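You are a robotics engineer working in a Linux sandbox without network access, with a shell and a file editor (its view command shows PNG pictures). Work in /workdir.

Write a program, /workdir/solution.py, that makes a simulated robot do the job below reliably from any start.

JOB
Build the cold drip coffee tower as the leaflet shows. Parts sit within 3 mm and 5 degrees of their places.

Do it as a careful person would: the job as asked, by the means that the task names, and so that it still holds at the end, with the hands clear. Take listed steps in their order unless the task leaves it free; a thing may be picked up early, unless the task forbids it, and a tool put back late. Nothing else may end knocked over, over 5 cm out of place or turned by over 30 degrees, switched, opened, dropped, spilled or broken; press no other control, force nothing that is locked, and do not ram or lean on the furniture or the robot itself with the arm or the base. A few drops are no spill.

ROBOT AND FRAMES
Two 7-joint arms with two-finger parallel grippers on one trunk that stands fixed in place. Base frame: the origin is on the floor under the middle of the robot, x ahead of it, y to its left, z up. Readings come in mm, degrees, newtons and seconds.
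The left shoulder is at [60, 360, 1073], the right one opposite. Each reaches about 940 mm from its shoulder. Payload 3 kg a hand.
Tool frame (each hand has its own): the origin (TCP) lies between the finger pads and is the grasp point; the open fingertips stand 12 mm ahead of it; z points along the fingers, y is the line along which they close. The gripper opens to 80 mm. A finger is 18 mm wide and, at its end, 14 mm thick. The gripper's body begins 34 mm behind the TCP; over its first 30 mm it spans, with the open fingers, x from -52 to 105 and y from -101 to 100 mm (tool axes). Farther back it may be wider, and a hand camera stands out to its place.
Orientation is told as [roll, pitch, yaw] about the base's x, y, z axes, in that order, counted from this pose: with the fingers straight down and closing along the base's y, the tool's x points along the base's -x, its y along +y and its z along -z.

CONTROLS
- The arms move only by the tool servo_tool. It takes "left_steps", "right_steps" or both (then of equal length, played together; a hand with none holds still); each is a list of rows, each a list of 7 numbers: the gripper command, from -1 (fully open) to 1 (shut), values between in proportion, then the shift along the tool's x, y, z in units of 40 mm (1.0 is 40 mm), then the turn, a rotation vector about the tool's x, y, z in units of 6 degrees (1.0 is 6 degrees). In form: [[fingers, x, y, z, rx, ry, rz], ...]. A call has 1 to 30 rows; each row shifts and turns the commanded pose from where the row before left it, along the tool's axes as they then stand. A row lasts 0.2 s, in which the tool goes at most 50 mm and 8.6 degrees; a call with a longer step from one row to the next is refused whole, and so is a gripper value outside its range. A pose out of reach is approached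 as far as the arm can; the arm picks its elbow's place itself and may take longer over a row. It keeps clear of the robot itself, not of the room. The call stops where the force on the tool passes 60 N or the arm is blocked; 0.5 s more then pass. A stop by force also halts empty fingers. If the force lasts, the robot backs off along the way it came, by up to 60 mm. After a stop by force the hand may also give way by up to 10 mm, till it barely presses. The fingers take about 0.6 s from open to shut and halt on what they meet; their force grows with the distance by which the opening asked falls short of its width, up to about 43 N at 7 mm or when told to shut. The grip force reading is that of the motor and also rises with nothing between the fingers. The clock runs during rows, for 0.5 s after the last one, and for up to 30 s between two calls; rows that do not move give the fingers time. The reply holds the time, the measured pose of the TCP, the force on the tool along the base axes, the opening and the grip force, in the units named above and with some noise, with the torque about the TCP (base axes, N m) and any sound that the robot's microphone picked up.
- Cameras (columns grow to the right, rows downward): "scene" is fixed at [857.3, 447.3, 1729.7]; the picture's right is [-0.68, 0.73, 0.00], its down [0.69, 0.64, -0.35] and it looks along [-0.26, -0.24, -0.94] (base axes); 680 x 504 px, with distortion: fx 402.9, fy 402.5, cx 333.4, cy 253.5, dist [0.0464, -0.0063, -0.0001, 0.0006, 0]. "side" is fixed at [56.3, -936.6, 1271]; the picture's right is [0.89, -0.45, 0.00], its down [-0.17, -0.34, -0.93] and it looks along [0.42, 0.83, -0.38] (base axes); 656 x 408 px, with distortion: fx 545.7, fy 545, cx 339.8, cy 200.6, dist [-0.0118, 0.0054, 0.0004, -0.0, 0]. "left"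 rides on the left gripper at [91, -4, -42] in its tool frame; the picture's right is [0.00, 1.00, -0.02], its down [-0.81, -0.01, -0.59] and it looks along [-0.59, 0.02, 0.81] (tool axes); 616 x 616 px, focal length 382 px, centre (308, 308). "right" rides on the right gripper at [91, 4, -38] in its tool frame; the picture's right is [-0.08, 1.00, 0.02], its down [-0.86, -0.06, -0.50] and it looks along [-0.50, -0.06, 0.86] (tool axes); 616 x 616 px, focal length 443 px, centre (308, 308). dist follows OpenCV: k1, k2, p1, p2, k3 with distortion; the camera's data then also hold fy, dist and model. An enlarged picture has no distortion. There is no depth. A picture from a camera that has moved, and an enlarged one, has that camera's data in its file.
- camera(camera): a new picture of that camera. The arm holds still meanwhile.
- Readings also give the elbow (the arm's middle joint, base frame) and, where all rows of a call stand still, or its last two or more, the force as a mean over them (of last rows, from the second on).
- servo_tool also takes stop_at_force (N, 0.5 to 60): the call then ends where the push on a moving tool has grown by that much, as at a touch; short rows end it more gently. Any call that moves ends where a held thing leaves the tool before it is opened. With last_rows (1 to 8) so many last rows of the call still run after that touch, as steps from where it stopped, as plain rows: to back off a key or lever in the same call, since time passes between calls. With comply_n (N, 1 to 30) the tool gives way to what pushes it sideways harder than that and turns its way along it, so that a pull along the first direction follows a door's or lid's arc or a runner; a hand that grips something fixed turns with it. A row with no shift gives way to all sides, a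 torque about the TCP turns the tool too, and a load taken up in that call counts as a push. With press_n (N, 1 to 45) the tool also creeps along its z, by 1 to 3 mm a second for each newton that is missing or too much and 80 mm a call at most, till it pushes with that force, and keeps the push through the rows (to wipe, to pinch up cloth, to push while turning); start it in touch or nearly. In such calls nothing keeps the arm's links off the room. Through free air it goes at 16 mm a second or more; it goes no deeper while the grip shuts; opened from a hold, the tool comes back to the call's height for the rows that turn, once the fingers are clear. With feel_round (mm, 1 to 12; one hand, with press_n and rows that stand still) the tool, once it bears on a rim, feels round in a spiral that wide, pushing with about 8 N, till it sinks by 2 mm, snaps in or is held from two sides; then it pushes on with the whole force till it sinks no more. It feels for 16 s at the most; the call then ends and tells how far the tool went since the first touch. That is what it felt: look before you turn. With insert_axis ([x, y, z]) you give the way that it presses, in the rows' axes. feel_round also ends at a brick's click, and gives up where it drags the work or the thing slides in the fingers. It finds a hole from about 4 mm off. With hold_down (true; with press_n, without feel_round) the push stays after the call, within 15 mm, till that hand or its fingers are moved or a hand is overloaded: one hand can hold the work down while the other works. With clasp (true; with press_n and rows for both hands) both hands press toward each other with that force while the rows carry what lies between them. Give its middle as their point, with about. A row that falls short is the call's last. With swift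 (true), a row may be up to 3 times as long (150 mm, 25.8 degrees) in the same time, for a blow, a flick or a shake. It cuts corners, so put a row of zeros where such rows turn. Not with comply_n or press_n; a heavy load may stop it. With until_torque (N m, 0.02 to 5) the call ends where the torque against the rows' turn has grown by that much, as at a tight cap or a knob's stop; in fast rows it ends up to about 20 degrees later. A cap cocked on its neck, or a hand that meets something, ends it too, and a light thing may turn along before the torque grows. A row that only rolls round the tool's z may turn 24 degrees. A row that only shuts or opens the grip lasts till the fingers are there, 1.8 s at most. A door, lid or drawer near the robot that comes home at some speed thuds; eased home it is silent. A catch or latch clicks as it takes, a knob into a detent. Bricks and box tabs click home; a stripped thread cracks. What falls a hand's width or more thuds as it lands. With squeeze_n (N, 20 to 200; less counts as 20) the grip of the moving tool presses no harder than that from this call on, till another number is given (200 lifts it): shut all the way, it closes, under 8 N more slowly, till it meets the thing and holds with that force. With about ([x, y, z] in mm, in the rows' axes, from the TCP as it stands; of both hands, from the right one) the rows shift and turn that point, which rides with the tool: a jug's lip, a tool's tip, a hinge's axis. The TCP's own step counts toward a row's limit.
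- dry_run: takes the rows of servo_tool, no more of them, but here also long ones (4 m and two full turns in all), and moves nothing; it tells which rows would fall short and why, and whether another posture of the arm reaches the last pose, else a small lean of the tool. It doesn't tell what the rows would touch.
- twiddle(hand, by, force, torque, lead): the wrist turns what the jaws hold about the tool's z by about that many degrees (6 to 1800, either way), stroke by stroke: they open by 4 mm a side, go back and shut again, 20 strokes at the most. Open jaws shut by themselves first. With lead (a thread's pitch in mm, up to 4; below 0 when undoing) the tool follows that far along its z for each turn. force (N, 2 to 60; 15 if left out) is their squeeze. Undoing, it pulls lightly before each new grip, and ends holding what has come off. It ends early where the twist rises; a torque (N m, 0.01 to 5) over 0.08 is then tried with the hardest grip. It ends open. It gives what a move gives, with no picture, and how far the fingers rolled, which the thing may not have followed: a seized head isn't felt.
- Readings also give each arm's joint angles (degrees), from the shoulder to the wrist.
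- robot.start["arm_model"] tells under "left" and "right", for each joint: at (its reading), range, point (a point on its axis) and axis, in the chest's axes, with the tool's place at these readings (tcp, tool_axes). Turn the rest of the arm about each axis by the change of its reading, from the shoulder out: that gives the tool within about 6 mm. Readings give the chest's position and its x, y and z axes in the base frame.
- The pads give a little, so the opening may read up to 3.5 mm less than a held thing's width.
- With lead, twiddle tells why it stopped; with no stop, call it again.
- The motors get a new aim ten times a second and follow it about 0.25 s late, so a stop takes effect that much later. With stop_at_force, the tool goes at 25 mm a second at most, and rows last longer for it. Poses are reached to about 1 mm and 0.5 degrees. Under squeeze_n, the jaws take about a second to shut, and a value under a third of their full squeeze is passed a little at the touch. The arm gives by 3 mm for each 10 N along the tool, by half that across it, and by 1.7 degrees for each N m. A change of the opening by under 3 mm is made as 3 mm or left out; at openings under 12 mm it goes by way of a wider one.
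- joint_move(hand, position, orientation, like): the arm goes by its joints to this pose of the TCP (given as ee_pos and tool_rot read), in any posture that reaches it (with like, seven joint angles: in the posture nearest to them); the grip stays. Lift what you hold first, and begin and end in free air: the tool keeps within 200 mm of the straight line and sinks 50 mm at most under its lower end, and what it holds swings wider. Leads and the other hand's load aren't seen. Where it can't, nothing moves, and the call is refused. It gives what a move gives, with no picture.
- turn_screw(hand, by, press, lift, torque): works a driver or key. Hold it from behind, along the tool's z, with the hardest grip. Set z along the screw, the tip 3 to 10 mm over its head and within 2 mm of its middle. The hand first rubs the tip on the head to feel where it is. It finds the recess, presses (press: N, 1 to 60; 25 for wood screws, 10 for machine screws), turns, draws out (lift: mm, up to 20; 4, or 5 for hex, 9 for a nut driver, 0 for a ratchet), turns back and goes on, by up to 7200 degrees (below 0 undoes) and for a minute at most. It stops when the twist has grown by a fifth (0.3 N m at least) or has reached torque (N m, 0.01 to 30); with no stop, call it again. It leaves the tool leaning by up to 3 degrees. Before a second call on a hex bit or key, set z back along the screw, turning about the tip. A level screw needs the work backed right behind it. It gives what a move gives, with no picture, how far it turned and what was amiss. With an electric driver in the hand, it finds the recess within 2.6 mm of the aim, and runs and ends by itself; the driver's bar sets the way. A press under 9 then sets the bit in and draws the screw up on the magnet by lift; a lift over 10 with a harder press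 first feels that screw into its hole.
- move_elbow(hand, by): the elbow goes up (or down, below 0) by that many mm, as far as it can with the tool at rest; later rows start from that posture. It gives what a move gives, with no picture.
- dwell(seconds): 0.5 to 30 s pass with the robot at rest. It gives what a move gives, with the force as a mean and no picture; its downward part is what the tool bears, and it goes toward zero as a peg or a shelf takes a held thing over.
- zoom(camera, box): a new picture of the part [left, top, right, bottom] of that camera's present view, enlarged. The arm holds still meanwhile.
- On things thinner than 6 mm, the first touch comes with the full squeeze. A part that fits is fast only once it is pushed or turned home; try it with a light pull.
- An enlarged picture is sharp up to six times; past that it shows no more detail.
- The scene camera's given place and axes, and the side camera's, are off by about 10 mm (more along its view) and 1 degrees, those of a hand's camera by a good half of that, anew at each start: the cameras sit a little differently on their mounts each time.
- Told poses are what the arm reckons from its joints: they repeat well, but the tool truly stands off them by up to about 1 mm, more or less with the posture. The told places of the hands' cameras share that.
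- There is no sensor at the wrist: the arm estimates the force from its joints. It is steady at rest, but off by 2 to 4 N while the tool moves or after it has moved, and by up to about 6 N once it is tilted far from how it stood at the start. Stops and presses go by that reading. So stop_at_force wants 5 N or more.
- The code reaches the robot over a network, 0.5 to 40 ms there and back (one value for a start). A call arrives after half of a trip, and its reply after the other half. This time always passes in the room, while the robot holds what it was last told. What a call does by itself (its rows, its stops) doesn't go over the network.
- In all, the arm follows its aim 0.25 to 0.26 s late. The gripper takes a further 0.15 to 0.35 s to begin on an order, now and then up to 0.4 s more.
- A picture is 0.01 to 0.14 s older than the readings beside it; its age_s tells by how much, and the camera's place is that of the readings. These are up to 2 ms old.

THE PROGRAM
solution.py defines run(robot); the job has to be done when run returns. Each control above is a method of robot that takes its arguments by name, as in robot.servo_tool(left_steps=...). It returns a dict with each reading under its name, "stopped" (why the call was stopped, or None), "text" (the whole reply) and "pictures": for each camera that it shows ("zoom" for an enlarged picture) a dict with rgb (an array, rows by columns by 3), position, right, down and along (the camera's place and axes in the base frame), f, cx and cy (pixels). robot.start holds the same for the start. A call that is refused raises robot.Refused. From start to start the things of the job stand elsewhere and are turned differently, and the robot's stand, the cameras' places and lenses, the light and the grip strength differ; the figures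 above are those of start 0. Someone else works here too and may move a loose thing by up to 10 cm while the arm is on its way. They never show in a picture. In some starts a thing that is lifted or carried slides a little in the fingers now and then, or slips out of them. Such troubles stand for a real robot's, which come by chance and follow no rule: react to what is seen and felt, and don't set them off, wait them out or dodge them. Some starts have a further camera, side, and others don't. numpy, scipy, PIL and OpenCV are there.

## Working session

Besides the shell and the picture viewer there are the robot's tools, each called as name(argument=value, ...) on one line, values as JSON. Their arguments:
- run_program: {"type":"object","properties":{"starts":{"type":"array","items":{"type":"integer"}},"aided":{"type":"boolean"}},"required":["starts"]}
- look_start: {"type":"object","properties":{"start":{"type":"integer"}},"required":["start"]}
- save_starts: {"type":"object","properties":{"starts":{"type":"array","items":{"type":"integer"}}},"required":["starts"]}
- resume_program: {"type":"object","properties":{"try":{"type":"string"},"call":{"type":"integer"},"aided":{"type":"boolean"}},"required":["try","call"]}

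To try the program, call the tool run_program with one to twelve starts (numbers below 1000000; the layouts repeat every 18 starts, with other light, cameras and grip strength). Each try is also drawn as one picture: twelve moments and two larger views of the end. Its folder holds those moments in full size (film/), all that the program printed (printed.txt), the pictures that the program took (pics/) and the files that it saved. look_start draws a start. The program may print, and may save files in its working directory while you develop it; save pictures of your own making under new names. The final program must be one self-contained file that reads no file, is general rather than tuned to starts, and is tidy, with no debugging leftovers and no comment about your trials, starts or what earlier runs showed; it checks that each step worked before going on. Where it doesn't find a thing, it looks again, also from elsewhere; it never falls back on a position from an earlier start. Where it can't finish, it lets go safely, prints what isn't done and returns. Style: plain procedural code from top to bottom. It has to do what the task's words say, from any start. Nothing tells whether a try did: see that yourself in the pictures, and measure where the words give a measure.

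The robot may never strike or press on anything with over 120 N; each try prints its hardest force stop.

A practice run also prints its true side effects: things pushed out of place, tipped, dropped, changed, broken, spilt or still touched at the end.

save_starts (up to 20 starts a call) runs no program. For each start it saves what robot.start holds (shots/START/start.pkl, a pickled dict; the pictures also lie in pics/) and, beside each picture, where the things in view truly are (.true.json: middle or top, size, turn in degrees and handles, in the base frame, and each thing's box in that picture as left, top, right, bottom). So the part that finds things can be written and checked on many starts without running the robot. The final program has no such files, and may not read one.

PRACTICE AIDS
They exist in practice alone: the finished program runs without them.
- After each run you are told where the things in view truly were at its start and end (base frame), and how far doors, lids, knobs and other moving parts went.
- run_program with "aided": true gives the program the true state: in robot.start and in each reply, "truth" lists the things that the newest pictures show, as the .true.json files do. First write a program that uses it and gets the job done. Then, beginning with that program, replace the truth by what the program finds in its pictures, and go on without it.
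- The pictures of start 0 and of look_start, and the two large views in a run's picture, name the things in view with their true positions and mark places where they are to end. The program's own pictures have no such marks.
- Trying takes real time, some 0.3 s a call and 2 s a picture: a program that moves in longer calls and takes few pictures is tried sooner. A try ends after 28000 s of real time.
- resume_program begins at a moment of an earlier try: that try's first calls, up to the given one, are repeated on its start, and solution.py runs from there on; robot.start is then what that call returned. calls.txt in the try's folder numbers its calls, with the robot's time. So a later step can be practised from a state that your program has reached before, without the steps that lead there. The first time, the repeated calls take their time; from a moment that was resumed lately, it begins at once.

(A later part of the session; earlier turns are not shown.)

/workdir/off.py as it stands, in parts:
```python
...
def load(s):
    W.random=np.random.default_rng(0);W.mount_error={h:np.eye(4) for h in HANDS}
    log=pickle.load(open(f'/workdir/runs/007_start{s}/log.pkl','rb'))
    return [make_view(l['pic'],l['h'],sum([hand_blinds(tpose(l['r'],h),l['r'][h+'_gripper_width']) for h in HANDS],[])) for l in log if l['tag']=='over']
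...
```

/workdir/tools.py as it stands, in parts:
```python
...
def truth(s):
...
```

```bash
cd /workdir && cat src/2_vision.py src/3_survey.py
```

```text
# ---------------------------------------------------------------------------------------------
# Pictures, and fitting shapes to their edges
# ---------------------------------------------------------------------------------------------

# Brightness counts for less than the two colour differences, because shadows change it.
FEATURES = np.array([[0.12, 0.12, 0.12], [1.0, -1.0, 0.0], [0.0, 1.0, -1.0]], np.float32)


def camera_pose(picture):
    axes = np.array([picture["right"], picture["down"], picture["along"]], float).T
    return frame(Rotation.from_matrix(axes).as_matrix(), picture["position"])


def hand_blinds(tool, opening):
    """Boxes round a gripper's fingers and body, which hide what is behind them."""
    blinds = [thing([box(24, 103, -110, -33)], tool)]
    for side in (-1, 1):
        blinds.append(thing([box(10.5, 9, -12, 13)], tool @ shift(y=side * (opening / 2 + 7.5))))
        blinds.append(thing([box(12, 11.5, -36, -8)], tool @ shift(y=side * (opening / 2 + 16.5))))
    return blinds


def make_view(picture, hand, blinds):
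    return SimpleNamespace(rgb=np.asarray(picture["rgb"]), hand=hand, blinds=blinds, f=picture["f"],
                           pose=camera_pose(picture) @ W.mount_error[hand],
                           centre=np.array([picture["cx"], picture["cy"]]) - 0.5)


def project(view, points):
    local = (points - view.pose[:3, 3]) @ view.pose[:3, :3]
    return local[..., :2] / np.maximum(local[..., 2:], 1e-3) * view.f + view.centre


def rays_through(view, pixels):
    return unit(np.c_[(pixels - view.centre) / view.f, np.ones(len(pixels))] @ view.pose[:3, :3].T)


def in_picture(view, pixels, margin=0):
    return ((pixels >= margin) & (pixels <= np.array(view.rgb.shape[1::-1]) - 1 - margin)).all(axis=-1)


def sample(image, pixels):
    pixels = np.clip(pixels, -1, 4000).astype(np.float32)
    return cv2.remap(image, pixels[..., 0], pixels[..., 1], cv2.INTER_LINEAR, borderMode=cv2.BORDER_REPLICATE)


def features(view):
    """How each pixel differs from the table's colour."""
    if not hasattr(view, "features"):
        view.features = (view.rgb / W.white[view.hand] - 1).astype(np.float32) @ FEATURES.T
    return view.features


def expected_edges(view, items, others):
    """The points on the things where the view should show an edge: place, pixel, normal and colour step."""
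    eye, points, ways, shiny = view.pose[:3, 3], [], [], []
    for item in items:
        spacing = max(0.8, 4 * length(ball(item)[0] - eye) / view.f)
        for solid in item.solids:
            local, way = outline(solid, (eye - item.pose[:3, 3]) @ item.pose[:3, :3], spacing)
            points.append(apply(item.pose, local))
            ways.append(way @ item.pose[:3, :3].T)
            shiny.append(np.full(len(local), solid.stuff in ("steel", "sieve")))
    points, ways, shiny = np.vstack(points), np.vstack(ways), np.concatenate(shiny)
    keep = in_picture(view, project(view, points), 5)
    points, ways, shiny = points[keep], ways[keep], shiny[keep]
    pixels = project(view, points)
    normals = unit(project(view, points + 0.1 * ways) - pixels)[:, ::-1] * (1, -1)
    beside = np.vstack([pixels + offset * normals for offset in (-2.5, -0.25, 0.25, 2.5)])
    depth, colour = render([*items, *others, *view.blinds], eye, rays_through(view, beside))
    depth, colour = depth.reshape(4, -1), (colour @ FEATURES.T).reshape(4, -1, 3)
    step = colour[2] - colour[1]
    alone = length(colour[1] - colour[0]) + length(colour[3] - colour[2]) < 0.5 * length(step)
    keep = alone & (length(step) > 0.03) & (np.maximum(depth[1], depth[2]) > length(points - eye) - 1)
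    return SimpleNamespace(points=points[keep], pixels=pixels[keep], normals=normals[keep], step=step[keep],
                           shiny=shiny[keep])


def edge_strengths(view, edges, reach):
    """For each edge point and each pixel offset along its normal, the share of its colour step seen there."""
    offsets = np.arange(-reach, reach + 1)[None, :, None]
    across = edges.pixels[:, None] + offsets * edges.normals[:, None]
    along = edges.normals[:, None, ::-1] * (1, -1)
    profile = sum(sample(features(view), across + k * along) for k in (-1.5, 0, 1.5)) / 3
    slope = 4.0 * ndimage.gaussian_filter1d(profile, 1.1, axis=1, order=1)
    size = length(edges.step)[:, None]
    seen = np.einsum("nlc,nc->nl", slope, edges.step) / size
    strength = seen * np.abs(seen) / (length(slope) + 1e-6) / np.maximum(size, 0.12)
    strength[edges.shiny] = abs(slope[edges.shiny, :, 0]) / 0.09
    return np.maximum(strength, 0) * in_picture(view, across, 1)


def measure_edges(views, items, others, pivot, spread):
    """Edge strengths in all views, with how far each edge moves for each of the fit's unknowns."""
    found = []
    for view in views:
        edges = expected_edges(view, items, others)
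        if len(edges.points):
            seen = apply(inverse(view.pose), edges.points)
            pull = np.c_[edges.normals, -(edges.normals * seen[:, :2]).sum(axis=1) / seen[:, 2]]
            pull = (pull * view.f / seen[:, 2:]) @ view.pose[:3, :3].T
            arms, local = apply(inverse(pivot), edges.points), pull @ pivot[:3, :3]
            stretch = apply(inverse(items[0].pose), edges.points) * (pull @ items[0].pose[:3, :3])
            slopes = np.c_[local, np.radians(np.cross(arms, local)), stretch[:, :2].sum(axis=1), stretch[:, 2]]
            found.append((view, edges, slopes))
    if not found:
        return None
    slopes = np.vstack([entry[2] for entry in found])
    reach = int(np.clip(2.5 * np.percentile(length(slopes * spread), 90), 6, 140))
    weights = np.concatenate([np.clip(length(edges.step) / 0.25, 0.3, 1) for _, edges, _ in found])
    return np.vstack([edge_strengths(view, edges, reach) for view, edges, _ in found]), slopes, weights


def search_edges(strength, slopes, weights, spread):
    """The change of the unknowns that lays most edge points on edges, by a narrowing random search."""
    pick = W.random.permutation(len(slopes))[:400]
    score, slopes = (np.minimum(strength[pick], 0.6) * weights[pick, None]).astype(np.float32), slopes[pick]
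    reach, rows = score.shape[1] // 2, np.arange(len(pick))
    best, scatter = np.zeros((1, len(spread))), 1.0
    for _ in range(8):
        blur = 0.15 * scatter * np.median(length(slopes * spread))
        soft = ndimage.gaussian_filter1d(ndimage.maximum_filter1d(score, 1 + 2 * int(blur), axis=1), blur + 0.5, axis=1)
        tries = best[W.random.integers(len(best), size=900)] + scatter * W.random.normal(size=(900, len(spread)))
        tries = np.vstack([best, tries * (spread > 0)])
        columns = np.clip(np.rint((tries * spread) @ slopes.T).astype(int) + reach, 0, 2 * reach)
        merit = soft[rows, columns].mean(axis=1) * (1 - 0.01 * (tries ** 2).sum(axis=1))
        best, scatter = tries[np.argsort(-merit)[:20]], 0.6 * scatter
    return best[0] * spread


def edge_offsets(strength):
    """The offset of the nearest clear edge from each edge point, and whether there is one."""
    reach, rows = strength.shape[1] // 2, np.arange(len(strength))
    inner = strength[:, 1:-1]
    peaks = inner * (inner >= strength[:, :-2]) * (inner > strength[:, 2:])
    column = np.argmax(peaks / (1 + (np.arange(1 - reach, reach) / 3.0) ** 2), axis=1)
    before, top, after = (strength[rows, column + k] for k in range(3))
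    fine = np.clip(0.5 * (after - before) / np.maximum(2 * top - before - after, 1e-6), -1, 1)
    return column + 1 - reach + fine, peaks[rows, column] > 0.22


def fit(views, items, others, spread, pivot=None):
    """Move things together, as one body, onto their edges in the views.

    spread is how far they may be off: shifts and turns in the pivot's axes and, if given, changes of the
    two scales. Returns the fitted things, the share of their edges that was seen and the doubt that is left.
    """
    spread = np.r_[spread, np.zeros(8 - len(spread))]
    pivot = shift(*ball(items[0])[0]) if pivot is None else pivot
    result = SimpleNamespace(items=items, share=0.0, count=0, change=np.zeros(8), doubt=spread)
    for searched in (1.0, 0.2, 0.0, 0.0):
        measured = measure_edges(views, result.items, others, pivot, searched * spread)
        if measured is None:
            return SimpleNamespace(items=items, share=0.0, count=0, change=np.zeros(8), doubt=spread)
        strength, slopes, weights = measured
        if searched:
            result.change += search_edges(strength, slopes, weights, searched * spread)
        else:
            offsets, clear = edge_offsets(strength)
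            noise = np.hypot(0.5, 0.25 * length(slopes[:, :3]))
            levers, change = slopes * spread / noise[:, None], np.zeros(8)
            for _ in range(6):
                misses = offsets / noise - levers @ change
                trust = 0.2 * weights * clear / (1 + misses ** 2 / 2) ** 2
                normal = levers.T @ (trust[:, None] * levers) + np.eye(8)
                change = np.linalg.solve(normal, levers.T @ (trust * offsets / noise) - result.change / (spread + 1e-12))
            result.change += change * spread
            result.doubt = np.sqrt(np.diag(np.linalg.inv(normal))) * spread
            result.share, result.count = np.average(clear & (abs(misses) < 2.2), weights=weights), len(weights)
        motion = pivot @ shift(*result.change[:3]) @ turn(*result.change[3:6]) @ inverse(pivot)
        result.items = [thing([scaled(solid, *(1 + result.change[6:])) for solid in item.solids],
                              motion @ item.pose, item.kind) for item in items]
    return result


# ---------------------------------------------------------------------------------------------
# Making sense of the survey: cameras, table, leaflet and parts
# ---------------------------------------------------------------------------------------------

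HANDS = ("left", "right")
CELL = 2.5
MAP = np.stack(np.meshgrid(np.arange(440, 1040, CELL), np.arange(-520, 820, CELL), indexing="ij"), axis=-1)

# The height at which a standing part shows best from above, and the turn after which it looks the same.
PLAN_VIEWS = {"base": (28, 180), "pale shelf": (14, 180), "dark shelf": (14, 180), "valve holder": (28, 90),
              "carafe": (32, 0), "grounds glass": (42, 0), "shower screen": (2, 0), "water tank": (14, 0),
              "tank lid": (19, 0)}


def crossings(match, errors):
    """For rays matched between two views: by how much they miss each other, where, and how far away."""
    poses = [view.pose @ errors[view.hand] for view in match.views]
    first, second = (rays @ pose[:3, :3].T for rays, pose in zip(match.rays, poses))
    between, normal = poses[1][:3, 3] - poses[0][:3, 3], np.cross(first, second)
    size = length(normal) + 1e-9
    depth = (np.cross(between, second) * normal).sum(axis=1) / size ** 2
    return normal @ between / size, poses[0][:3, 3] + first * depth[:, None], depth


def calibrate(views):
    """Correct how each camera sits on its hand, so that matched rays meet. Returns where they meet."""
    sift, marks, matches = cv2.SIFT_create(contrastThreshold=0.03), [], []
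    for view in views:
        grey = cv2.cvtColor(view.rgb, cv2.COLOR_RGB2GRAY)
        keys, codes = sift.detectAndCompute(cv2.convertScaleAbs(grey, alpha=130 / max(np.median(grey), 1)), None)
        if len(keys) > 1:
            pixels = np.array([key.pt for key in keys]) - 0.25
            marks.append((view, rays_through(view, pixels) @ view.pose[:3, :3], codes))
    for (view_a, rays_a, codes_a), (view_b, rays_b, codes_b) in itertools.combinations(marks, 2):
        pairs = [(best.queryIdx, best.trainIdx) for best, second in cv2.BFMatcher().knnMatch(codes_a, codes_b, k=2)
                 if best.distance < 0.72 * second.distance]
        a, b = np.array(pairs, int).reshape(-1, 2).T
        match = SimpleNamespace(views=(view_a, view_b), rays=(rays_a[a], rays_b[b]))
        miss, _, depth = crossings(match, W.mount_error)
        good = (abs(miss) < 30) & (depth > 180) & (depth < 1000)
        if good.sum() > 4:
            matches.append(SimpleNamespace(views=match.views, rays=[rays[good] for rays in match.rays]))

    def errors(values):
        return {hand: shift(*six[:3]) @ turn(*six[3:]) for hand, six in zip(HANDS, values.reshape(2, 6))}

    def misses(values):
        current = errors(values)
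        return np.concatenate([crossings(match, current)[0] for match in matches] + [0.03 * values])

    values = np.zeros(12)
    for scale in (4.0, 1.2, 0.4):
        values = least_squares(misses, values, loss="cauchy", f_scale=scale, max_nfev=25).x
    W.mount_error = errors(values)
    met = [crossings(match, W.mount_error) for match in matches]
    for view in views:
        view.pose = view.pose @ W.mount_error[view.hand]
    return np.vstack([points[abs(miss) < 0.8] for miss, points, _ in met])


def on_level(cells, height):
    return np.concatenate([cells, np.full((*cells.shape[:-1], 1), height)], axis=-1)


def unblinded(view, pixels):
    """Whether pixels lie in the picture and off the robot's own hands."""
    if not hasattr(view, "free"):
        rows, columns = np.mgrid[0:view.rgb.shape[0] + 4:4, 0:view.rgb.shape[1] + 4:4]
        depth, _ = render(view.blinds, view.pose[:3, 3], rays_through(view, np.c_[columns.ravel(), rows.ravel()]))
        view.free = ndimage.minimum_filter(np.isinf(depth).reshape(rows.shape), 3).astype(np.float32)
    return in_picture(view, pixels) & (sample(view.free, pixels / 4) > 0.99)


def plan_layers(views, points, image_of=features):
    """What each view shows at points of a level grid, and which of them it sees."""
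    pixels = [project(view, points) for view in views]
    return (np.array([sample(image_of(view), at) for view, at in zip(views, pixels)]),
            np.array([unblinded(view, at) for view, at in zip(views, pixels)], np.float32))


def plan_picture(layers, seen):
    weights = seen.reshape(seen.shape + (1,) * (layers.ndim - seen.ndim))
    return (layers * weights).sum(axis=0) / np.maximum(weights.sum(axis=0), 1)


def find_table(views):
    """Set the table's colour in each camera and, from where the flat parts agree in all views, its rough height."""
    cells, eye_height = MAP[40:170:2, 180:400:2], np.mean([view.pose[2, 3] for view in views])
    W.white = {hand: np.median([view.rgb[::4, ::4] for view in views if view.hand == hand], axis=(0, 1, 2))
               for hand in HANDS}
    heights, discord = eye_height - np.arange(260, 600, 3.0), []
    for height in heights:
        layers, seen = plan_layers(views, on_level(cells, height))
        mean, shared = plan_picture(layers, seen), seen * (seen.sum(axis=0) > 2)
        discord.append((length(layers - mean) ** 2 * shared).sum() / (length(layers) ** 2 * shared).sum())
    W.table = heights[np.argmin(discord)] - 12
    for hand in HANDS:
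        own = [view for view in views if view.hand == hand]
        layers, seen = plan_layers(own, on_level(cells, W.table), lambda view: view.rgb)
        colours = layers[seen > 0].astype(float)
        tint = colours / W.white[hand]
        W.white[hand] = np.median(colours[np.ptp(tint, axis=1) < 0.15 * tint.mean(axis=1)], axis=0)
    for view in views:
        del view.features


def speckle(view):
    """Small dark dots, as on the shower screen."""
    grey = cv2.GaussianBlur(np.log(view.rgb.mean(axis=2, dtype=np.float32) + 8), (0, 0), 0.7)
    ring = cv2.circle(np.zeros((7, 7), np.uint8), (3, 3), 3, 1)
    return np.clip(cv2.erode(grey, ring) - grey - 0.04, 0, 0.15)


def resting(kind, side=0):
    """A part at the origin of the table, standing as in the tower or turned onto its side or head."""
    item = part(kind, turn(y=side))
    points = apply(item.pose, np.vstack([outline(solid, UP, 2.0)[0] for solid in item.solids]))
    middle = ball(item)[0]
    return moved(item, shift(-middle[0], -middle[1], W.table - points[:, 2].min()) @ item.pose)


def likeness(picture, item, height):
    """How much each cell of a plan picture looks like the middle of the thing, from 0 to 1."""
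    half = int(ball(item)[1] / CELL) + 4
    cells = CELL * np.stack(np.mgrid[-half:half + 1, -half:half + 1], axis=-1)
    points, pattern, body = on_level(cells, height).reshape(-1, 3), 0.0, False
    for eye in np.array([(-250, -150, 420), (-250, 150, 420), (-80, 0, 420)]) + height * UP:
        colour = np.nan_to_num(render([item], eye, unit(points - eye))[1], nan=1.1).reshape(*cells.shape[:2], 3)
        pattern, body = pattern + (colour - 1) @ FEATURES.T / 3, body | (colour != 1).any(axis=2)
    mask = ndimage.binary_fill_holes(ndimage.binary_dilation(body, iterations=3))

    def mean(image, kernel):
        return cv2.filter2D(image, -1, (kernel / mask.sum()).astype(np.float32))

    common = sum(mean(picture[..., k], pattern[..., k]) for k in range(3))
    level, power = mean(picture, mask), mean(length(picture) ** 2, mask)
    own_level, own_power = pattern[mask].mean(axis=0), np.mean(length(pattern[mask]) ** 2)
    own_variance = own_power - own_level @ own_level
    same_colour = common / np.sqrt((power + 0.2 * own_power) * own_power)
    same_form = (common - level @ own_level) / np.sqrt((power - length(level) ** 2 + 0.2 * own_variance) * own_variance)
    return np.maximum(same_colour, 0) * np.maximum(same_form, 0)


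def candidates(views, kind, others, side=0, count=3):
    """The likeliest poses of a part on the table, clear of the other things."""
    item = resting(kind, side)
    height, period = (2 * (ball(item)[0][2] - W.table), 360) if side else PLAN_VIEWS[kind]
    points = on_level(MAP, W.table + height * (1 if side else W.tall))
    yaws = np.arange(0, max(period, 1), 6.0)
    if kind == "shower screen":
        yaws = yaws[:1]
        scores = [cv2.GaussianBlur(plan_picture(*plan_layers(views, points, speckle)), (0, 0), 12 / CELL)]
    else:
        picture = plan_picture(*plan_layers(views, points))
        scores = [likeness(picture, moved(item, turn(z=yaw) @ item.pose), points[0, 0, 2]) for yaw in yaws]
    score, best_yaw, floor = np.max(scores, axis=0), np.argmax(scores, axis=0), on_level(MAP, W.table + 5)
    for other in others:
        near = length(floor - ball(other)[0]) < ball(other)[1] + 20
        local = apply(inverse(other.pose), floor[near])
        score[near] *= np.min([solid_distance(solid, local) for solid in other.solids], axis=0) > 8
    found = []
    for _ in range(count):
        cell = np.unravel_index(np.argmax(score), score.shape)
        found.append(moved(item, shift(*MAP[cell]) @ turn(z=yaws[best_yaw[cell]]) @ item.pose))
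        score[length(MAP - MAP[cell]) < 35] = -1
    return found


def sliding(kind, across, turning):
    """The spread of a thing that can only slide and turn on the table."""
    return [across, across, 0, 0, 0, 0 if SHAPES[kind][0].round else turning]


def locate(views, kind, others, side=0):
    """The best fit of a part anywhere on the table."""
    spread = [6, 6, 0, 0, 0, 4] if side else sliding(kind, 6, 4)
    fits = [fit(views, [item], others, spread) for item in candidates(views, kind, others, side)]
    return max(fits, key=lambda result: result.share * min(result.count, 40))


def measure_kit(views):
    """Set the kit's two scales and the table's height from an upright and the pale shelf."""
    W.wide = W.tall = 1.0
    for kind, side, scales in (("upright", 90, (0.08, 0.08)), ("pale shelf", 0, (0.04, 0)), ("upright", 90, (0, 0.03))):
        fits = [fit(views, [item], [], [7, 7, 3, 0, 0, 3, *scales]) for item in candidates(views, kind, [], side)]
        change = max(fits, key=lambda result: result.share).change
        W.table, W.wide, W.tall = W.table + change[2], W.wide * (1 + change[6]), W.tall * (1 + change[7])
```

```bash
cd /workdir && cat src/x_base.py src/x_kin.py off.py t1.py ed.py tools.py mont.py; cat solution.py | tail -50
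```

```text
import numpy as np, cv2, pickle
from scipy.spatial.transform import Rotation as Rot
R0=np.diag([-1.,1,-1])
S={}
def pose(h):
    r=S['r']; return np.array(r[h+'_ee_pos'],float), Rot.from_euler('xyz',r[h+'_tool_rot'],degrees=True).as_matrix()@R0
def ori(r,p,y): return Rot.from_euler('xyz',[r,p,y],degrees=True).as_matrix()@R0
def rows(p0,Ra,p1,Rb,g,step=35,turn=7):
    rv=Rot.from_matrix(Ra.T@Rb).as_rotvec()
    n=max(1,int(np.ceil(max(np.linalg.norm(p1-p0)/step,np.degrees(np.linalg.norm(rv))/turn))))
    out=[];R=Ra
    for i in range(n):
        out.append([g,*(R.T@(p1-p0)/n/40),*(np.degrees(rv)/n/6)]); R=R@Rot.from_rotvec(rv/n).as_matrix()
    return [[float(x) for x in r] for r in out]
def go(h,p,R=None,g=-1,step=35,turn=7,settle=1,**kw):
    p0,Ra=pose(h)
    if R is None: R=Ra
    rs=rows(p0,Ra,np.array(p,float),R,g,step,turn)+[[g,0,0,0,0,0,0]]*settle
    for i in range(0,len(rs),30):
        S['r']=S['robot'].servo_tool(**{h+'_steps':rs[i:i+30]},**kw)
        if S['r']['stopped']: print('STOP',S['r']['stopped']); break
    q,Q=pose(h)
    print(h,'go',np.round(p,1),'err',np.round(q-p,1),np.round(np.degrees(Rot.from_matrix(Q@R.T).as_rotvec()),2),'F',S['r'][h+'_ft_force'],'w',S['r'][h+'_gripper_width'],S['r'][h+'_joint angles'])
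def camrel(h):
    r=S['robot'].start; c=r['pictures'][h]
    p=np.array(r[h+'_ee_pos']);R=ori(*r[h+'_tool_rot'])
    return R.T@(c['position']-p), R.T@np.array([c['right'],c['down'],c['along']]).T
def aim(h,target,R,dist,up=0.15):
    t,C=camrel(h)
    d=R@C@np.array([0,-up,1]);d/=np.linalg.norm(d)
    go(h,np.array(target)-d*dist-R@t,R)
def proj(c,P):
    q=(np.array(P,float)-c['position'])@np.array([c['right'],c['down'],c['along']]).T
    return q[...,:2]/q[...,2:]*c['f']+[c['cx'],c['cy']]
def zoomat(h,P,rad):
    p,R=pose(h);t,C=camrel(h);c0=S['robot'].start['pictures'][h]
    q=(np.array(P)-p-R@t)@(R@C);u=q[:2]/q[2]*c0['f']+308;r=min(308,rad/q[2]*c0['f'])
    u=np.clip(u,r,616-r)
    return S['robot'].zoom(camera=h,box=[int(u[0]-r),int(u[1]-r),int(u[0]-r)+int(2*r),int(u[1]-r)+int(2*r)])
def init(robot):
    S['robot']=robot;S['r']=robot.start
def T(name,k=0):
    return [t for t in S['robot'].start['truth'] if t['name']==name][k]
def fk(h,q):
    m=S['robot'].start['arm_model'][h]
    q=np.atleast_2d(q);n=len(q)
    R=np.tile(np.eye(3),(n,1,1));t=np.tile(np.array(S['robot'].start['chest position'],float),(n,1))
    P=np.empty((n,7,3));A=np.empty((n,7,3))
    for j in range(7):
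        a=np.array(m['axis'][j]);a/=np.linalg.norm(a);p=np.array(m['point'][j])
        P[:,j]=R@p+t;A[:,j]=R@a
        R=R@Rot.from_rotvec(np.radians(q[:,j]-m['at'][j])[:,None]*a).as_matrix()
        t=P[:,j]-R@p
    return R@np.array(m['tcp'])+t,R@np.array(m['tool_axes']).T,P,A
def ik(h,p,R,q):
    q=np.array(q,float)[None];q0=q.copy()
    lim=np.array(S['robot'].start['arm_model'][h]['range'])
    for i in range(80):
        tp,tR,P,A=fk(h,q)
        e=np.r_[(p-tp[0])/200,Rot.from_matrix(R@tR[0].T).as_rotvec()]
        J=np.vstack([np.cross(A[0],tp-P[0]).T/200,A[0].T])
        Ji=J.T@np.linalg.inv(J@J.T+1e-3*np.eye(6))
        d=np.degrees(Ji@e)+(np.eye(7)-Ji@J)@(q0-q)[0]*(.2 if i<70 else 0)
        q=np.clip(q+d*min(1,12/(abs(d).max()+1e-9)),lim[:,0]+6,lim[:,1]-6)
    return q[0],np.linalg.norm(e)
def jgo(h,p,R):
    q,e=ik(h,np.array(p,float),R,[15,5,0,125,0,50,15])
    if e>.01: print('unreachable',h,p);return False
    rpy=Rot.from_matrix(R@R0.T).as_euler('xyz',degrees=True)
    t0=S['r']['clock']
    try: S['r']=S['robot'].joint_move(hand=h,position=[float(x) for x in p],orientation=rpy.tolist(),like=q.tolist())
    except S['robot'].Refused as ex: print('REFUSED',ex);return False
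    a=pose(h)[0]-p;t1=S['r']['clock']
    S['r']=S['robot'].dwell(seconds=0.6)
    print(h[0],np.round(p),'dq',np.round(S['r'][h+'_joint angles']-q),'t',round(t1-t0,1),np.round(a,1),np.round(pose(h)[0]-p,1))
    return True
import glob,pickle,time,sys
import tools
from tools import truth,mont
exec(''.join(open(f).read() for f in sorted(glob.glob('/workdir/src/[0-9]_*.py'))))
NAMES={'base':'tower base','upright':'tower upright','carafe':'glass carafe'}
def tpose(r,h): return frame(Rotation.from_euler('xyz',r[h+'_tool_rot'],degrees=True).as_matrix()@np.diag([-1.,1,-1]),r[h+'_ee_pos'])
def load(s):
    W.random=np.random.default_rng(0);W.mount_error={h:np.eye(4) for h in HANDS}
    log=pickle.load(open(f'/workdir/runs/007_start{s}/log.pkl','rb'))
    return [make_view(l['pic'],l['h'],sum([hand_blinds(tpose(l['r'],h),l['r'][h+'_gripper_width']) for h in HANDS],[])) for l in log if l['tag']=='over']
def draw(view,items,others=(),k=2,crop=True,gain=None):
    e=expected_edges(view,items,others)
    im=np.clip(view.rgb[...,::-1]*(gain or 150/W.white[view.hand].mean()),0,255).astype(np.uint8)
    lo,hi=np.zeros(2,int),np.array(im.shape[1::-1])
    if crop and len(e.points):
        c=(e.pixels.min(0)+e.pixels.max(0))/2;r=np.ptp(e.pixels,axis=0).max()/2+14
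        lo=np.maximum(c-r,0).astype(int);hi=np.minimum(c+r,hi).astype(int)
    im=im[lo[1]:hi[1],lo[0]:hi[0]];k=900/max(im.shape[:2]);im=cv2.resize(im,None,fx=k,fy=k,interpolation=cv2.INTER_CUBIC)
    if len(e.points):
        o,c=edge_offsets(edge_strengths(view,e,6))
        for p,oo,cc in zip(e.pixels,o,c):
            cv2.circle(im,tuple(np.rint((p-lo+.5)*k-.5).astype(int).tolist()),2,(0,255,0) if cc and abs(oo)<1.5 else (0,0,255),-1)
    return im
STARTS=[0,1,2,3,6,8,10,11,12,14,15,16]
def sv(s):
    w,V,things,pts=pickle.load(open(f'/tmp/sv{s}.pkl','rb'));vars(W).update(w);return V,things,pts
from off import *
for s in map(int,sys.argv[1:]):
    t=time.time();V=load(s);pts=calibrate(V);t1=time.time();find_table(V);z0=W.table;measure_kit(V);t2=time.time()
    T=truth(s);b=[t for t in T if t['name']=='tower base'][0];u=[t for t in T if t['name']=='tower upright'][0]
    print(s,len(V),'pts',len(pts),'table %.1f %.1f / %d'%(z0,W.table,b['foot_top_z'][0]),'wide %.3f/%.3f tall %.3f/%.3f'%(W.wide,b['size'][0]/170,W.tall,u['size'][2]/231),'t %.1f %.1f'%(t1-t,t2-t1))
    things=[];o=[]
    for kind in ['base','upright','upright','pale shelf','dark shelf','valve holder','tank lid','grounds glass','water tank','carafe','shower screen']:
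        r=locate(V,kind,things,90 if kind=='upright' else 0);things.append(r.items[0])
        c=ball(r.items[0])[0];tt=[np.array(t['centre']) for t in T if t['name']==NAMES.get(kind,kind).replace('valve holder','drip valve')]
        e=min([(c-x)[:2] for x in tt],key=length)
        o.append('%s %.1f,%.1f (%.2f)'%(kind[:6],*e,r.share))
    print('   ','; '.join(o),'t %.1f'%(time.time()-t2))
    pickle.dump((dict(vars(W)),V,things,pts),open(f'/tmp/sv{s}.pkl','wb'))
def sub(f,a,b,n=1):
    f='/workdir/src/'+f if '/' not in f else f
    s=open(f).read(); assert s.count(a)>=1,('missing',a[:70]); assert n!=1 or s.count(a)==1,('multi',a[:70]); open(f,'w').write(s.replace(a,b))
def fun(f,name,new):
    "replace a whole top-level function"
    import re
    f='/workdir/src/'+f; s=open(f).read(); m=re.search(r'^def '+name+r'\(.*?(?=^\S|\Z)',s.replace('\ndef '+name+'(','\ndef '+name+'('),re.S|re.M)
    i=s.index('def '+name+'(');m=re.compile(r'^\S',re.M).search(s,s.index('\n',i));j=m.start() if m else len(s)
    open(f,'w').write(s[:i]+(new.strip('\n')+'\n\n\n' if new.strip() else '')+s[j:])
import json,glob,pickle,numpy as np
def truth(s):
    T={}
    out=[]
    for f in sorted(glob.glob(f'/workdir/shots/{s}/pics/*.true.json')):
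        for t in json.load(open(f))['things']:
            k=(t['name'],tuple(t.get('centre',t.get('top',[]))))
            if k not in T:
                T[k]=t; out.append(t)
    return out
import cv2
from scipy.spatial.transform import Rotation as Rot
from mont import mont
def loadpic(f):
    c=json.load(open(f[:-4]+'.json')); c={k:(np.array(v) if isinstance(v,list) else v) for k,v in c.items()}
    c['rgb']=cv2.imread(f)[...,::-1].copy(); return c
def proj(c,P):
    q=(np.array(P,float)-c['position'])@np.array([c['right'],c['down'],c['along']]).T
    return q[...,:2]/q[...,2:]*c['f']+[c['cx'],c['cy']]
def ortho(c,o,u,v,ur,vr,res=3,grid=10,gain=1.5):
    a=np.arange(ur[0],ur[1],1/res);b=np.arange(vr[1],vr[0],-1/res)
    P=np.array(o)+a[None,:,None]*np.array(u)+b[:,None,None]*np.array(v)
    m=(proj(c,P)-0.5).astype(np.float32)
    im=np.clip(cv2.remap(c['rgb'][...,::-1],m[...,0],m[...,1],cv2.INTER_CUBIC)*gain,0,255).astype(np.uint8)
    ov=im.copy()
    if grid:
        for x in range(int(np.ceil(ur[0]/grid))*grid,int(ur[1]),grid):
            X=int(round((x-ur[0])*res));cv2.line(ov,(X,0),(X,im.shape[0]),(0,255,255) if x else (0,0,255),1)
        for y in range(int(np.ceil(vr[0]/grid))*grid,int(vr[1]),grid):
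            Y=int(round((vr[1]-y)*res));cv2.line(ov,(0,Y),(im.shape[1],Y),(0,255,255) if y else (0,0,255),1)
        im=cv2.addWeighted(im,.78,ov,.22,0)
        for x in range(int(np.ceil(ur[0]/grid/2))*grid*2,int(ur[1]),grid*2): cv2.putText(im,str(x),(int((x-ur[0])*res)-8,12),0,.38,(0,255,0))
        for y in range(int(np.ceil(vr[0]/grid/2))*grid*2,int(vr[1]),grid*2): cv2.putText(im,str(y),(0,int((vr[1]-y)*res)+4),0,.38,(0,255,0))
    return im
import cv2,sys,numpy as np,os
def mont(ims,out,cols=3,size=500,gain=1.0,labels=None):
    T=[]
    for k,i in enumerate(ims):
        s=size/max(i.shape[:2]); i=cv2.resize(i,None,fx=s,fy=s,interpolation=cv2.INTER_AREA if s<1 else cv2.INTER_CUBIC)
        T.append(np.clip(i*gain,0,255).astype(np.uint8))
    H=max(t.shape[0] for t in T);W=max(t.shape[1] for t in T)
    M=np.zeros((H*((len(T)+cols-1)//cols),W*min(cols,len(T)),3),np.uint8)
    for k,t in enumerate(T):
        if labels: cv2.putText(t,labels[k],(4,14),0,0.45,(0,255,255),1)
        M[k//cols*H:k//cols*H+t.shape[0],k%cols*W:k%cols*W+t.shape[1]]=t
    cv2.imwrite(out,M)
if __name__=='__main__':
    out,cols,size,gain=sys.argv[1:5]; fs=sys.argv[5:]
    mont([cv2.imread(f) for f in fs],out,int(cols),int(size),float(gain),[f.split('/')[1][-8:]+'/'+os.path.basename(f)[:-4] for f in fs])
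    S['robot']=robot;S['r']=robot.start
def T(name,k=0):
    return [t for t in S['robot'].start['truth'] if t['name']==name][k]
def fk(h,q):
    m=S['robot'].start['arm_model'][h]
    q=np.atleast_2d(q);n=len(q)
    R=np.tile(np.eye(3),(n,1,1));t=np.tile(np.array(S['robot'].start['chest position'],float),(n,1))
    P=np.empty((n,7,3));A=np.empty((n,7,3))
    for j in range(7):
        a=np.array(m['axis'][j]);a/=np.linalg.norm(a);p=np.array(m['point'][j])
        P[:,j]=R@p+t;A[:,j]=R@a
        R=R@Rot.from_rotvec(np.radians(q[:,j]-m['at'][j])[:,None]*a).as_matrix()
        t=P[:,j]-R@p
    return R@np.array(m['tcp'])+t,R@np.array(m['tool_axes']).T,P,A
def ik(h,p,R,q):
    q=np.array(q,float)[None];q0=q.copy()
    lim=np.array(S['robot'].start['arm_model'][h]['range'])
    for i in range(80):
        tp,tR,P,A=fk(h,q)
        e=np.r_[(p-tp[0])/200,Rot.from_matrix(R@tR[0].T).as_rotvec()]
        J=np.vstack([np.cross(A[0],tp-P[0]).T/200,A[0].T])
        Ji=J.T@np.linalg.inv(J@J.T+1e-3*np.eye(6))
        d=np.degrees(Ji@e)+(np.eye(7)-Ji@J)@(q0-q)[0]*(.2 if i<70 else 0)
        q=np.clip(q+d*min(1,12/(abs(d).max()+1e-9)),lim[:,0]+6,lim[:,1]-6)
    return q[0],np.linalg.norm(e)
def jgo(h,p,R):
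    q,e=ik(h,np.array(p,float),R,[15,5,0,125,0,50,15])
    if e>.01: print('unreachable',h,p);return False
    rpy=Rot.from_matrix(R@R0.T).as_euler('xyz',degrees=True)
    t0=S['r']['clock']
    try: S['r']=S['robot'].joint_move(hand=h,position=[float(x) for x in p],orientation=rpy.tolist(),like=q.tolist())
    except S['robot'].Refused as ex: print('REFUSED',ex);return False
    a=pose(h)[0]-p;t1=S['r']['clock']
    S['r']=S['robot'].dwell(seconds=0.6)

    return True
def run(robot):
    init(robot)
    log=[]
    def shot(h,tag,P=None,rad=None):
        c=robot.camera(camera=h)['pictures'][h]
        log.append(dict(h=h,tag=tag,r={k:v for k,v in S['r'].items() if k not in('pictures','truth')},pic=c))
    z=(pose('left')[0][2]+pose('right')[0][2])/2+90
    jgo('right',[400,-360,z],ori(0,0,0))
    for h,sg,y0 in(('left',1,130),('right',-1,30)):
        for x,y,dz,roll,pitch,yaw in [(540,250,0,0,5,15),(690,250,-20,5,14,0),(670,230,-30,15,0,-65),(540,20,0,0,-18,0),(620,30,-20,0,12,0),(620,-60,-30,-20,0,55)]:
            if jgo(h,[x,y0+sg*y,z+dz],ori(sg*roll,pitch,sg*yaw)): shot(h,'over')
        jgo(h,[400,sg*360,z],ori(0,0,0))
    log.append(dict(h='scene',tag='scene',pic=robot.camera(camera='scene')['pictures']['scene']))
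    pickle.dump(log,open('log.pkl','wb'))
```

View /workdir/start0/pics/000_scene.png

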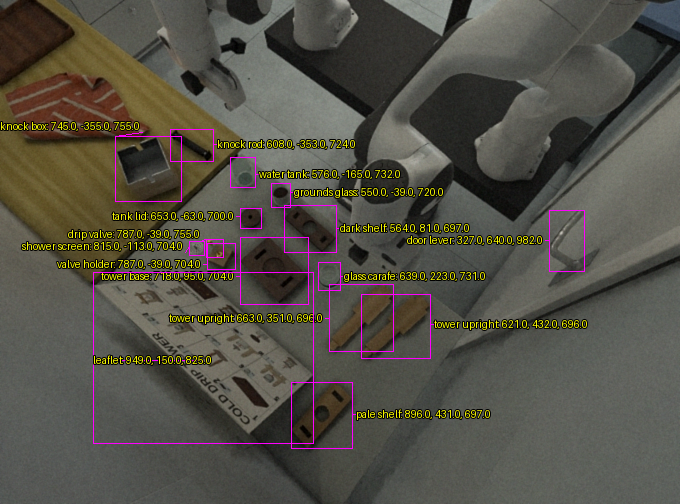

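```bash
cd /workdir && ls v runs/004_start5 runs/004_start5/pics runs/006_start5/pics; cat meas.py t2.py; python3 -c "
from tools import *
for t in truth(0): print(t)
import pickle
s=pickle.load(open('shots/0/start.pkl','rb'))
print(s.keys()); print(s['arm_model'])
"
```

```text
runs/004_start5:
calls.txt
film
film.png
log.pkl
pics
printed.txt
solution.py

runs/004_start5/pics:
000_left.json
000_left.png
000_right.json
000_right.png
000_scene.json
000_scene.png
000_side.json
000_side.png
002_left.json
002_left.png
003_zoom.json
003_zoom.png
006_left.json
006_left.png
007_zoom.json
007_zoom.png
009_left.json
009_left.png
010_zoom.json
010_zoom.png
013_left.json
013_left.png
014_zoom.json
014_zoom.png
016_left.json
016_left.png
017_zoom.json
017_zoom.png
020_left.json
020_left.png
021_zoom.json
021_zoom.png
023_left.json
023_left.png
024_zoom.json
024_zoom.png
028_right.json
028_right.png
029_zoom.json
029_zoom.png
031_right.json
031_right.png
032_zoom.json
032_zoom.png
035_right.json
035_right.png
036_zoom.json
036_zoom.png
038_right.json
038_right.png
039_zoom.json
039_zoom.png
041_right.json
041_right.png
042_zoom.json
042_zoom.png
045_right.json
045_right.png
046_zoom.json
046_zoom.png
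048_right.json
048_right.png
049_zoom.json
049_zoom.png
051_right.json
051_right.png
052_zoom.json
052_zoom.png
055_right.json
055_right.png
056_zoom.json
056_zoom.png
058_right.json
058_right.png
059_zoom.json
059_zoom.png
061_right.json
061_right.png
062_zoom.json
062_zoom.png
065_right.json
065_right.png
066_zoom.json
066_zoom.png

runs/006_start5/pics:
000_left.json
000_left.png
000_right.json
000_right.png
000_scene.json
000_scene.png
000_side.json
000_side.png
003_right.json
003_right.png
007_left.json
007_left.png
010_left.json
010_left.png
014_right.json
014_right.png
020_left.json
020_left.png
021_zoom.json
021_zoom.png
025_left.json
025_left.png
026_zoom.json
026_zoom.png
029_left.json
029_left.png
030_zoom.json
030_zoom.png
034_left.json
034_left.png
035_zoom.json
035_zoom.png
040_left.json
040_left.png
042_left.json
042_left.png
050_right.json
050_right.png
051_zoom.json
051_zoom.png
054_right.json
054_right.png
055_zoom.json
055_zoom.png
059_right.json
059_right.png
060_zoom.json
060_zoom.png
064_right.json
064_right.png
065_zoom.json
065_zoom.png
068_right.json
068_right.png
069_zoom.json
069_zoom.png
074_right.json
074_right.png
076_right.json
076_right.png
081_scene.json
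081_scene.png

v:
a.jpg
b.jpg
leaf.png
sc0.png
sc1.png
sc2.png
from tools import *
x=np.load('he5.npy')
def fix(l):
    c=dict(l['pic']);o=0 if l['h']=='left' else 6
    C=np.array([c['right'],c['down'],c['along']]).T
    c['position']=c['position']+C@x[o:o+3];C=C@Rot.from_rotvec(np.radians(x[o+3:o+6])).as_matrix()
    c['right'],c['down'],c['along']=C.T;return c
L4=pickle.load(open('runs/004_start5/log.pkl','rb'))
Z=[fix(l) for l in L4 if l['zoom']]
s,sz=1.105,1.156
TT={}
for t in truth(5): TT.setdefault(t['name'],[]).append(t)
def ax(y): y=np.radians(y);return np.array([np.cos(y),np.sin(y),0]),np.array([-np.sin(y),np.cos(y),0])
from off import *
import inspect
src=open('src/3_survey.py').read();i=src.index('def calibrate');j=src.index('    def errors(values)')
exec(src[i:j].replace('calibrate','getm')+'    return matches\n')
for s in map(int,sys.argv[1:]):
    V=load(s);M=getm(V)
    def res(x,split=False):
        E={h:shift(*v[:3])@turn(*v[3:6]) for h,v in zip(HANDS,x[:12].reshape(2,6))}
        k=dict(zip(HANDS,x[12:14])) if len(x)>12 else dict(left=0,right=0)
        d=dict(zip(HANDS,x[14:16])) if len(x)>14 else dict(left=0,right=0)
        def ff(r,h):
            r=r/r[:,2:];q=(r[:,:2]**2).sum(1)[:,None];return unit(np.c_[r[:,:2]*(1+k[h]/100+d[h]/100*q),r[:,2]])
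        o=[crossings(SimpleNamespace(views=m.views,rays=[ff(r,v.hand) for r,v in zip(m.rays,m.views)]),E)[0] for m in M]
        return o if split else np.concatenate(o)
    for n in (12,14,16):
        x=np.zeros(n)
        for sc in (4,1.2,.4): r=least_squares(res,x,loss='cauchy',f_scale=sc);x=r.x
        o=res(x,True)
        print(s,n,x.round(2),'med %.2f'%np.median(abs(r.fun)),'pair rms %.2f'%np.sqrt(np.mean([np.median(a)**2 for a in o if len(a)>40])))
    print([v.f for v in V[::6]],[sum(len(m.rays[0]) for m in M if any(v is w for w in m.views)) for v in V],(np.sqrt(np.diag(np.linalg.inv(r.jac[:,:12].T@r.jac[:,:12])))*.3).round(2))
{'name': 'tower base', 'centre': [718.0, 95.0, 704.0], 'size': [157.0, 101.0, 26.0], 'yaw': -94.0, 'tilt': 0, 'foot_top_z': [691.0, 717.0], 'box': [0, 261, 181, 369]}
{'name': 'tower upright', 'centre': [663.0, 351.0, 696.0], 'size': [11.0, 55.0, 216.0], 'yaw': -3.0, 'tilt': 90, 'foot_top_z': [691.0, 702.0], 'box': [332, 120, 420, 352]}
{'name': 'tower upright', 'centre': [621.0, 432.0, 696.0], 'size': [11.0, 55.0, 216.0], 'yaw': -7.0, 'tilt': 90, 'foot_top_z': [691.0, 702.0], 'box': [416, 49, 561, 319]}
{'name': 'pale shelf', 'centre': [896.0, 431.0, 697.0], 'size': [147.0, 55.0, 13.0], 'yaw': -3.0, 'tilt': 0, 'foot_top_z': [691.0, 704.0], 'box': [381, 380, 452, 463]}
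{'name': 'dark shelf', 'centre': [564.0, 81.0, 697.0], 'size': [147.0, 55.0, 13.0], 'yaw': -92.0, 'tilt': 0, 'foot_top_z': [691.0, 704.0], 'box': [0, 94, 115, 183]}
{'name': 'glass carafe', 'centre': [639.0, 223.0, 731.0], 'size': [55.0, 55.0, 81.0], 'yaw': 110.0, 'tilt': 0, 'foot_top_z': [691.0, 772.0], 'box': [158, 200, 247, 310]}
{'name': 'grounds glass', 'centre': [550.0, -39.0, 720.0], 'size': [50.0, 50.0, 58.0], 'yaw': -7.0, 'tilt': 0, 'foot_top_z': [691.0, 749.0]}
{'name': 'shower screen', 'centre': [815.0, -113.0, 704.0], 'size': [41.0, 41.0, 26.0], 'yaw': -76.0, 'tilt': 0, 'foot_top_z': [691.0, 717.0]}
{'name': 'water tank', 'centre': [576.0, -165.0, 732.0], 'size': [57.0, 57.0, 82.0], 'yaw': -131.0, 'tilt': 0, 'foot_top_z': [691.0, 773.0]}
{'name': 'drip valve', 'centre': [787.0, -39.0, 755.0], 'size': [17.0, 17.0, 120.0], 'yaw': 66.0, 'tilt': 0, 'foot_top_z': [695.0, 814.0]}
{'name': 'tank lid', 'centre': [653.0, -63.0, 700.0], 'size': [57.0, 56.0, 18.0], 'yaw': -168.0, 'tilt': 0, 'foot_top_z': [691.0, 709.0]}
{'name': 'knock rod', 'centre': [608.0, -353.0, 724.0], 'size': [133.0, 25.0, 25.0], 'yaw': -83.0, 'tilt': 0, 'foot_top_z': [711.0, 736.0]}
{'name': 'knock box', 'centre': [745.0, -355.0, 755.0], 'size': [116.0, 116.0, 87.0], 'yaw': -112.0, 'tilt': 0, 'foot_top_z': [711.0, 798.0]}
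{'name': 'valve holder', 'centre': [787.0, -39.0, 704.0], 'size': [51.0, 51.0, 26.0], 'yaw': -72.0, 'tilt': 0, 'foot_top_z': [691.0, 717.0], 'box': [0, 355, 22, 395]}
{'name': 'leaflet', 'centre': [949.0, 150.0, 825.0], 'size': [420.0, 189.0, 268.0], 'yaw': -88.0, 'tilt': 0, 'foot_top_z': [691.0, 959.0], 'box': [0, 396, 376, 616]}
{'name': 'door lever', 'centre': [327.0, 640.0, 982.0], 'handles': [[300.0, 564.0, 983.0]], 'moves': 'turns', 'axis': [0.04, -1.0, 0.0], 'pivot': [366.0, 622.0, 981.0], 'now': -0.0, 'shut_open': [0.0, 40.0]}
dict_keys(['stopped', 'text', 'clock', 'left_ee_pos', 'left_tool_rot', 'left_ft_force', 'left_torque', 'left_gripper_width', 'left_gripper_force', 'left_joint angles', 'left_elbow', 'right_ee_pos', 'right_tool_rot', 'right_ft_force', 'right_torque', 'right_gripper_width', 'right_gripper_force', 'right_joint angles', 'right_elbow', 'chest position', 'chest axes', 'pictures', 'arm_model'])
{'left': {'at': [4.72, 7.45, 2.01, 129.63, -0.38, 42.91, 6.89], 'range': [[-164.0, 164.0], [-99.0, 99.0], [-164.0, 164.0], [6.0, 174.0], [-164.0, 164.0], [-33.0, 179.0], [-209.0, 119.0]], 'point': [[60.0, 360.0, 0.0], [60.0, 360.0, 0.0], [100.8, 356.6, 313.3], [182.1, 347.0, 302.6], [501.7, 308.4, 77.6], [501.7, 308.4, 77.6], [589.0, 297.6, -29.4]], 'axis': [[0.0, 0.0, -1.0], [0.0823, 0.9966, 0.0], [-0.1293, 0.0107, -0.9916], [0.1169, 0.9931, -0.0046], [-0.6759, 0.0829, 0.7323], [0.1218, 0.9926, 0.0], [-0.0002, 0.0, 1.0]], 'slides': [False, False, False, False, False, False, False], 'tcp': [589.1, 297.6, -129.4], 'tool_axes': [[-1.0, 0.0019, -0.0002], [0.0019, 1.0, 0.0], [0.0002, 0.0, -1.0]]}, 'right': {'at': [13.61, -0.74, 4.02, 132.42, 0.13, 48.34, 17.6], 'range': [[-164.0, 164.0], [-99.0, 99.0], [-164.0, 164.0], [6.0, 174.0], [-164.0, 164.0], [-33.0, 179.0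], [-209.0, 119.0]], 'point': [[60.0, -360.0, 0.0], [60.0, -360.0, 0.0], [56.1, -361.0, 316.0], [134.7, -336.0, 317.0], [460.3, -232.7, 123.3], [460.3, -232.7, 123.3], [544.2, -206.1, 16.2]], 'axis': [[0.0, 0.0, 1.0], [-0.2353, 0.9719, 0.0], [-0.0125, -0.003, 0.9999], [-0.3028, 0.9531, -0.0009], [0.7119, 0.2256, -0.6651], [-0.3014, 0.9535, 0.0007], [-0.0007, 0.0005, -1.0]], 'slides': [False, False, False, False, False, False, False], 'tcp': [544.1, -206.1, -83.8], 'tool_axes': [[-1.0, 0.0011, 0.0007], [0.0011, 1.0, 0.0005], [-0.0007, 0.0005, -1.0]]}}
```

View /workdir/v/leaf.png

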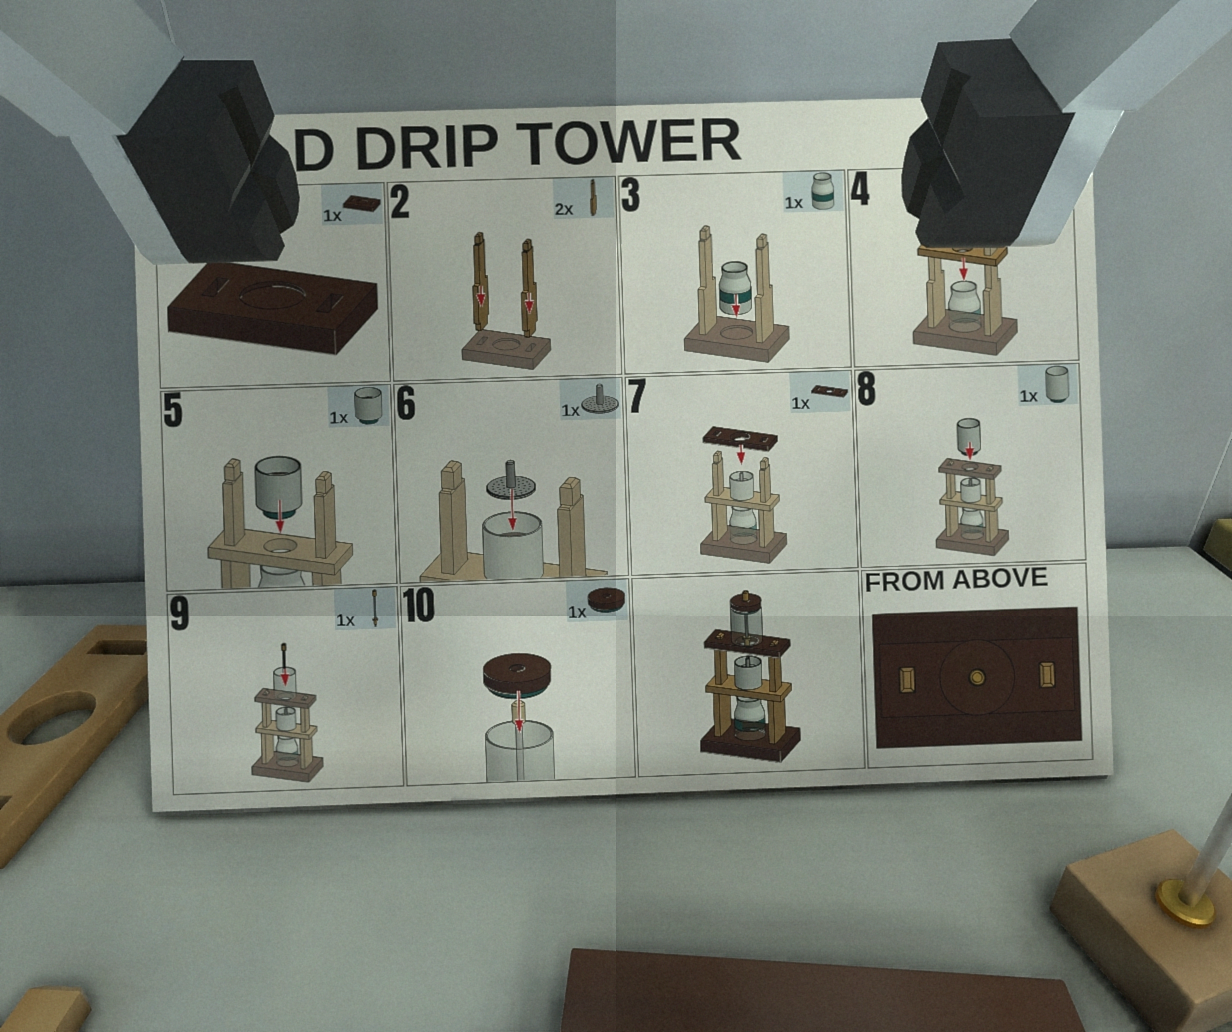

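```bash
cd /workdir && python3 mont.py v/a.jpg 6 320 1.3 runs/004_start5/pics/*_zoom.png runs/006_start5/pics/*_zoom.png
```

```text
(no output)
```

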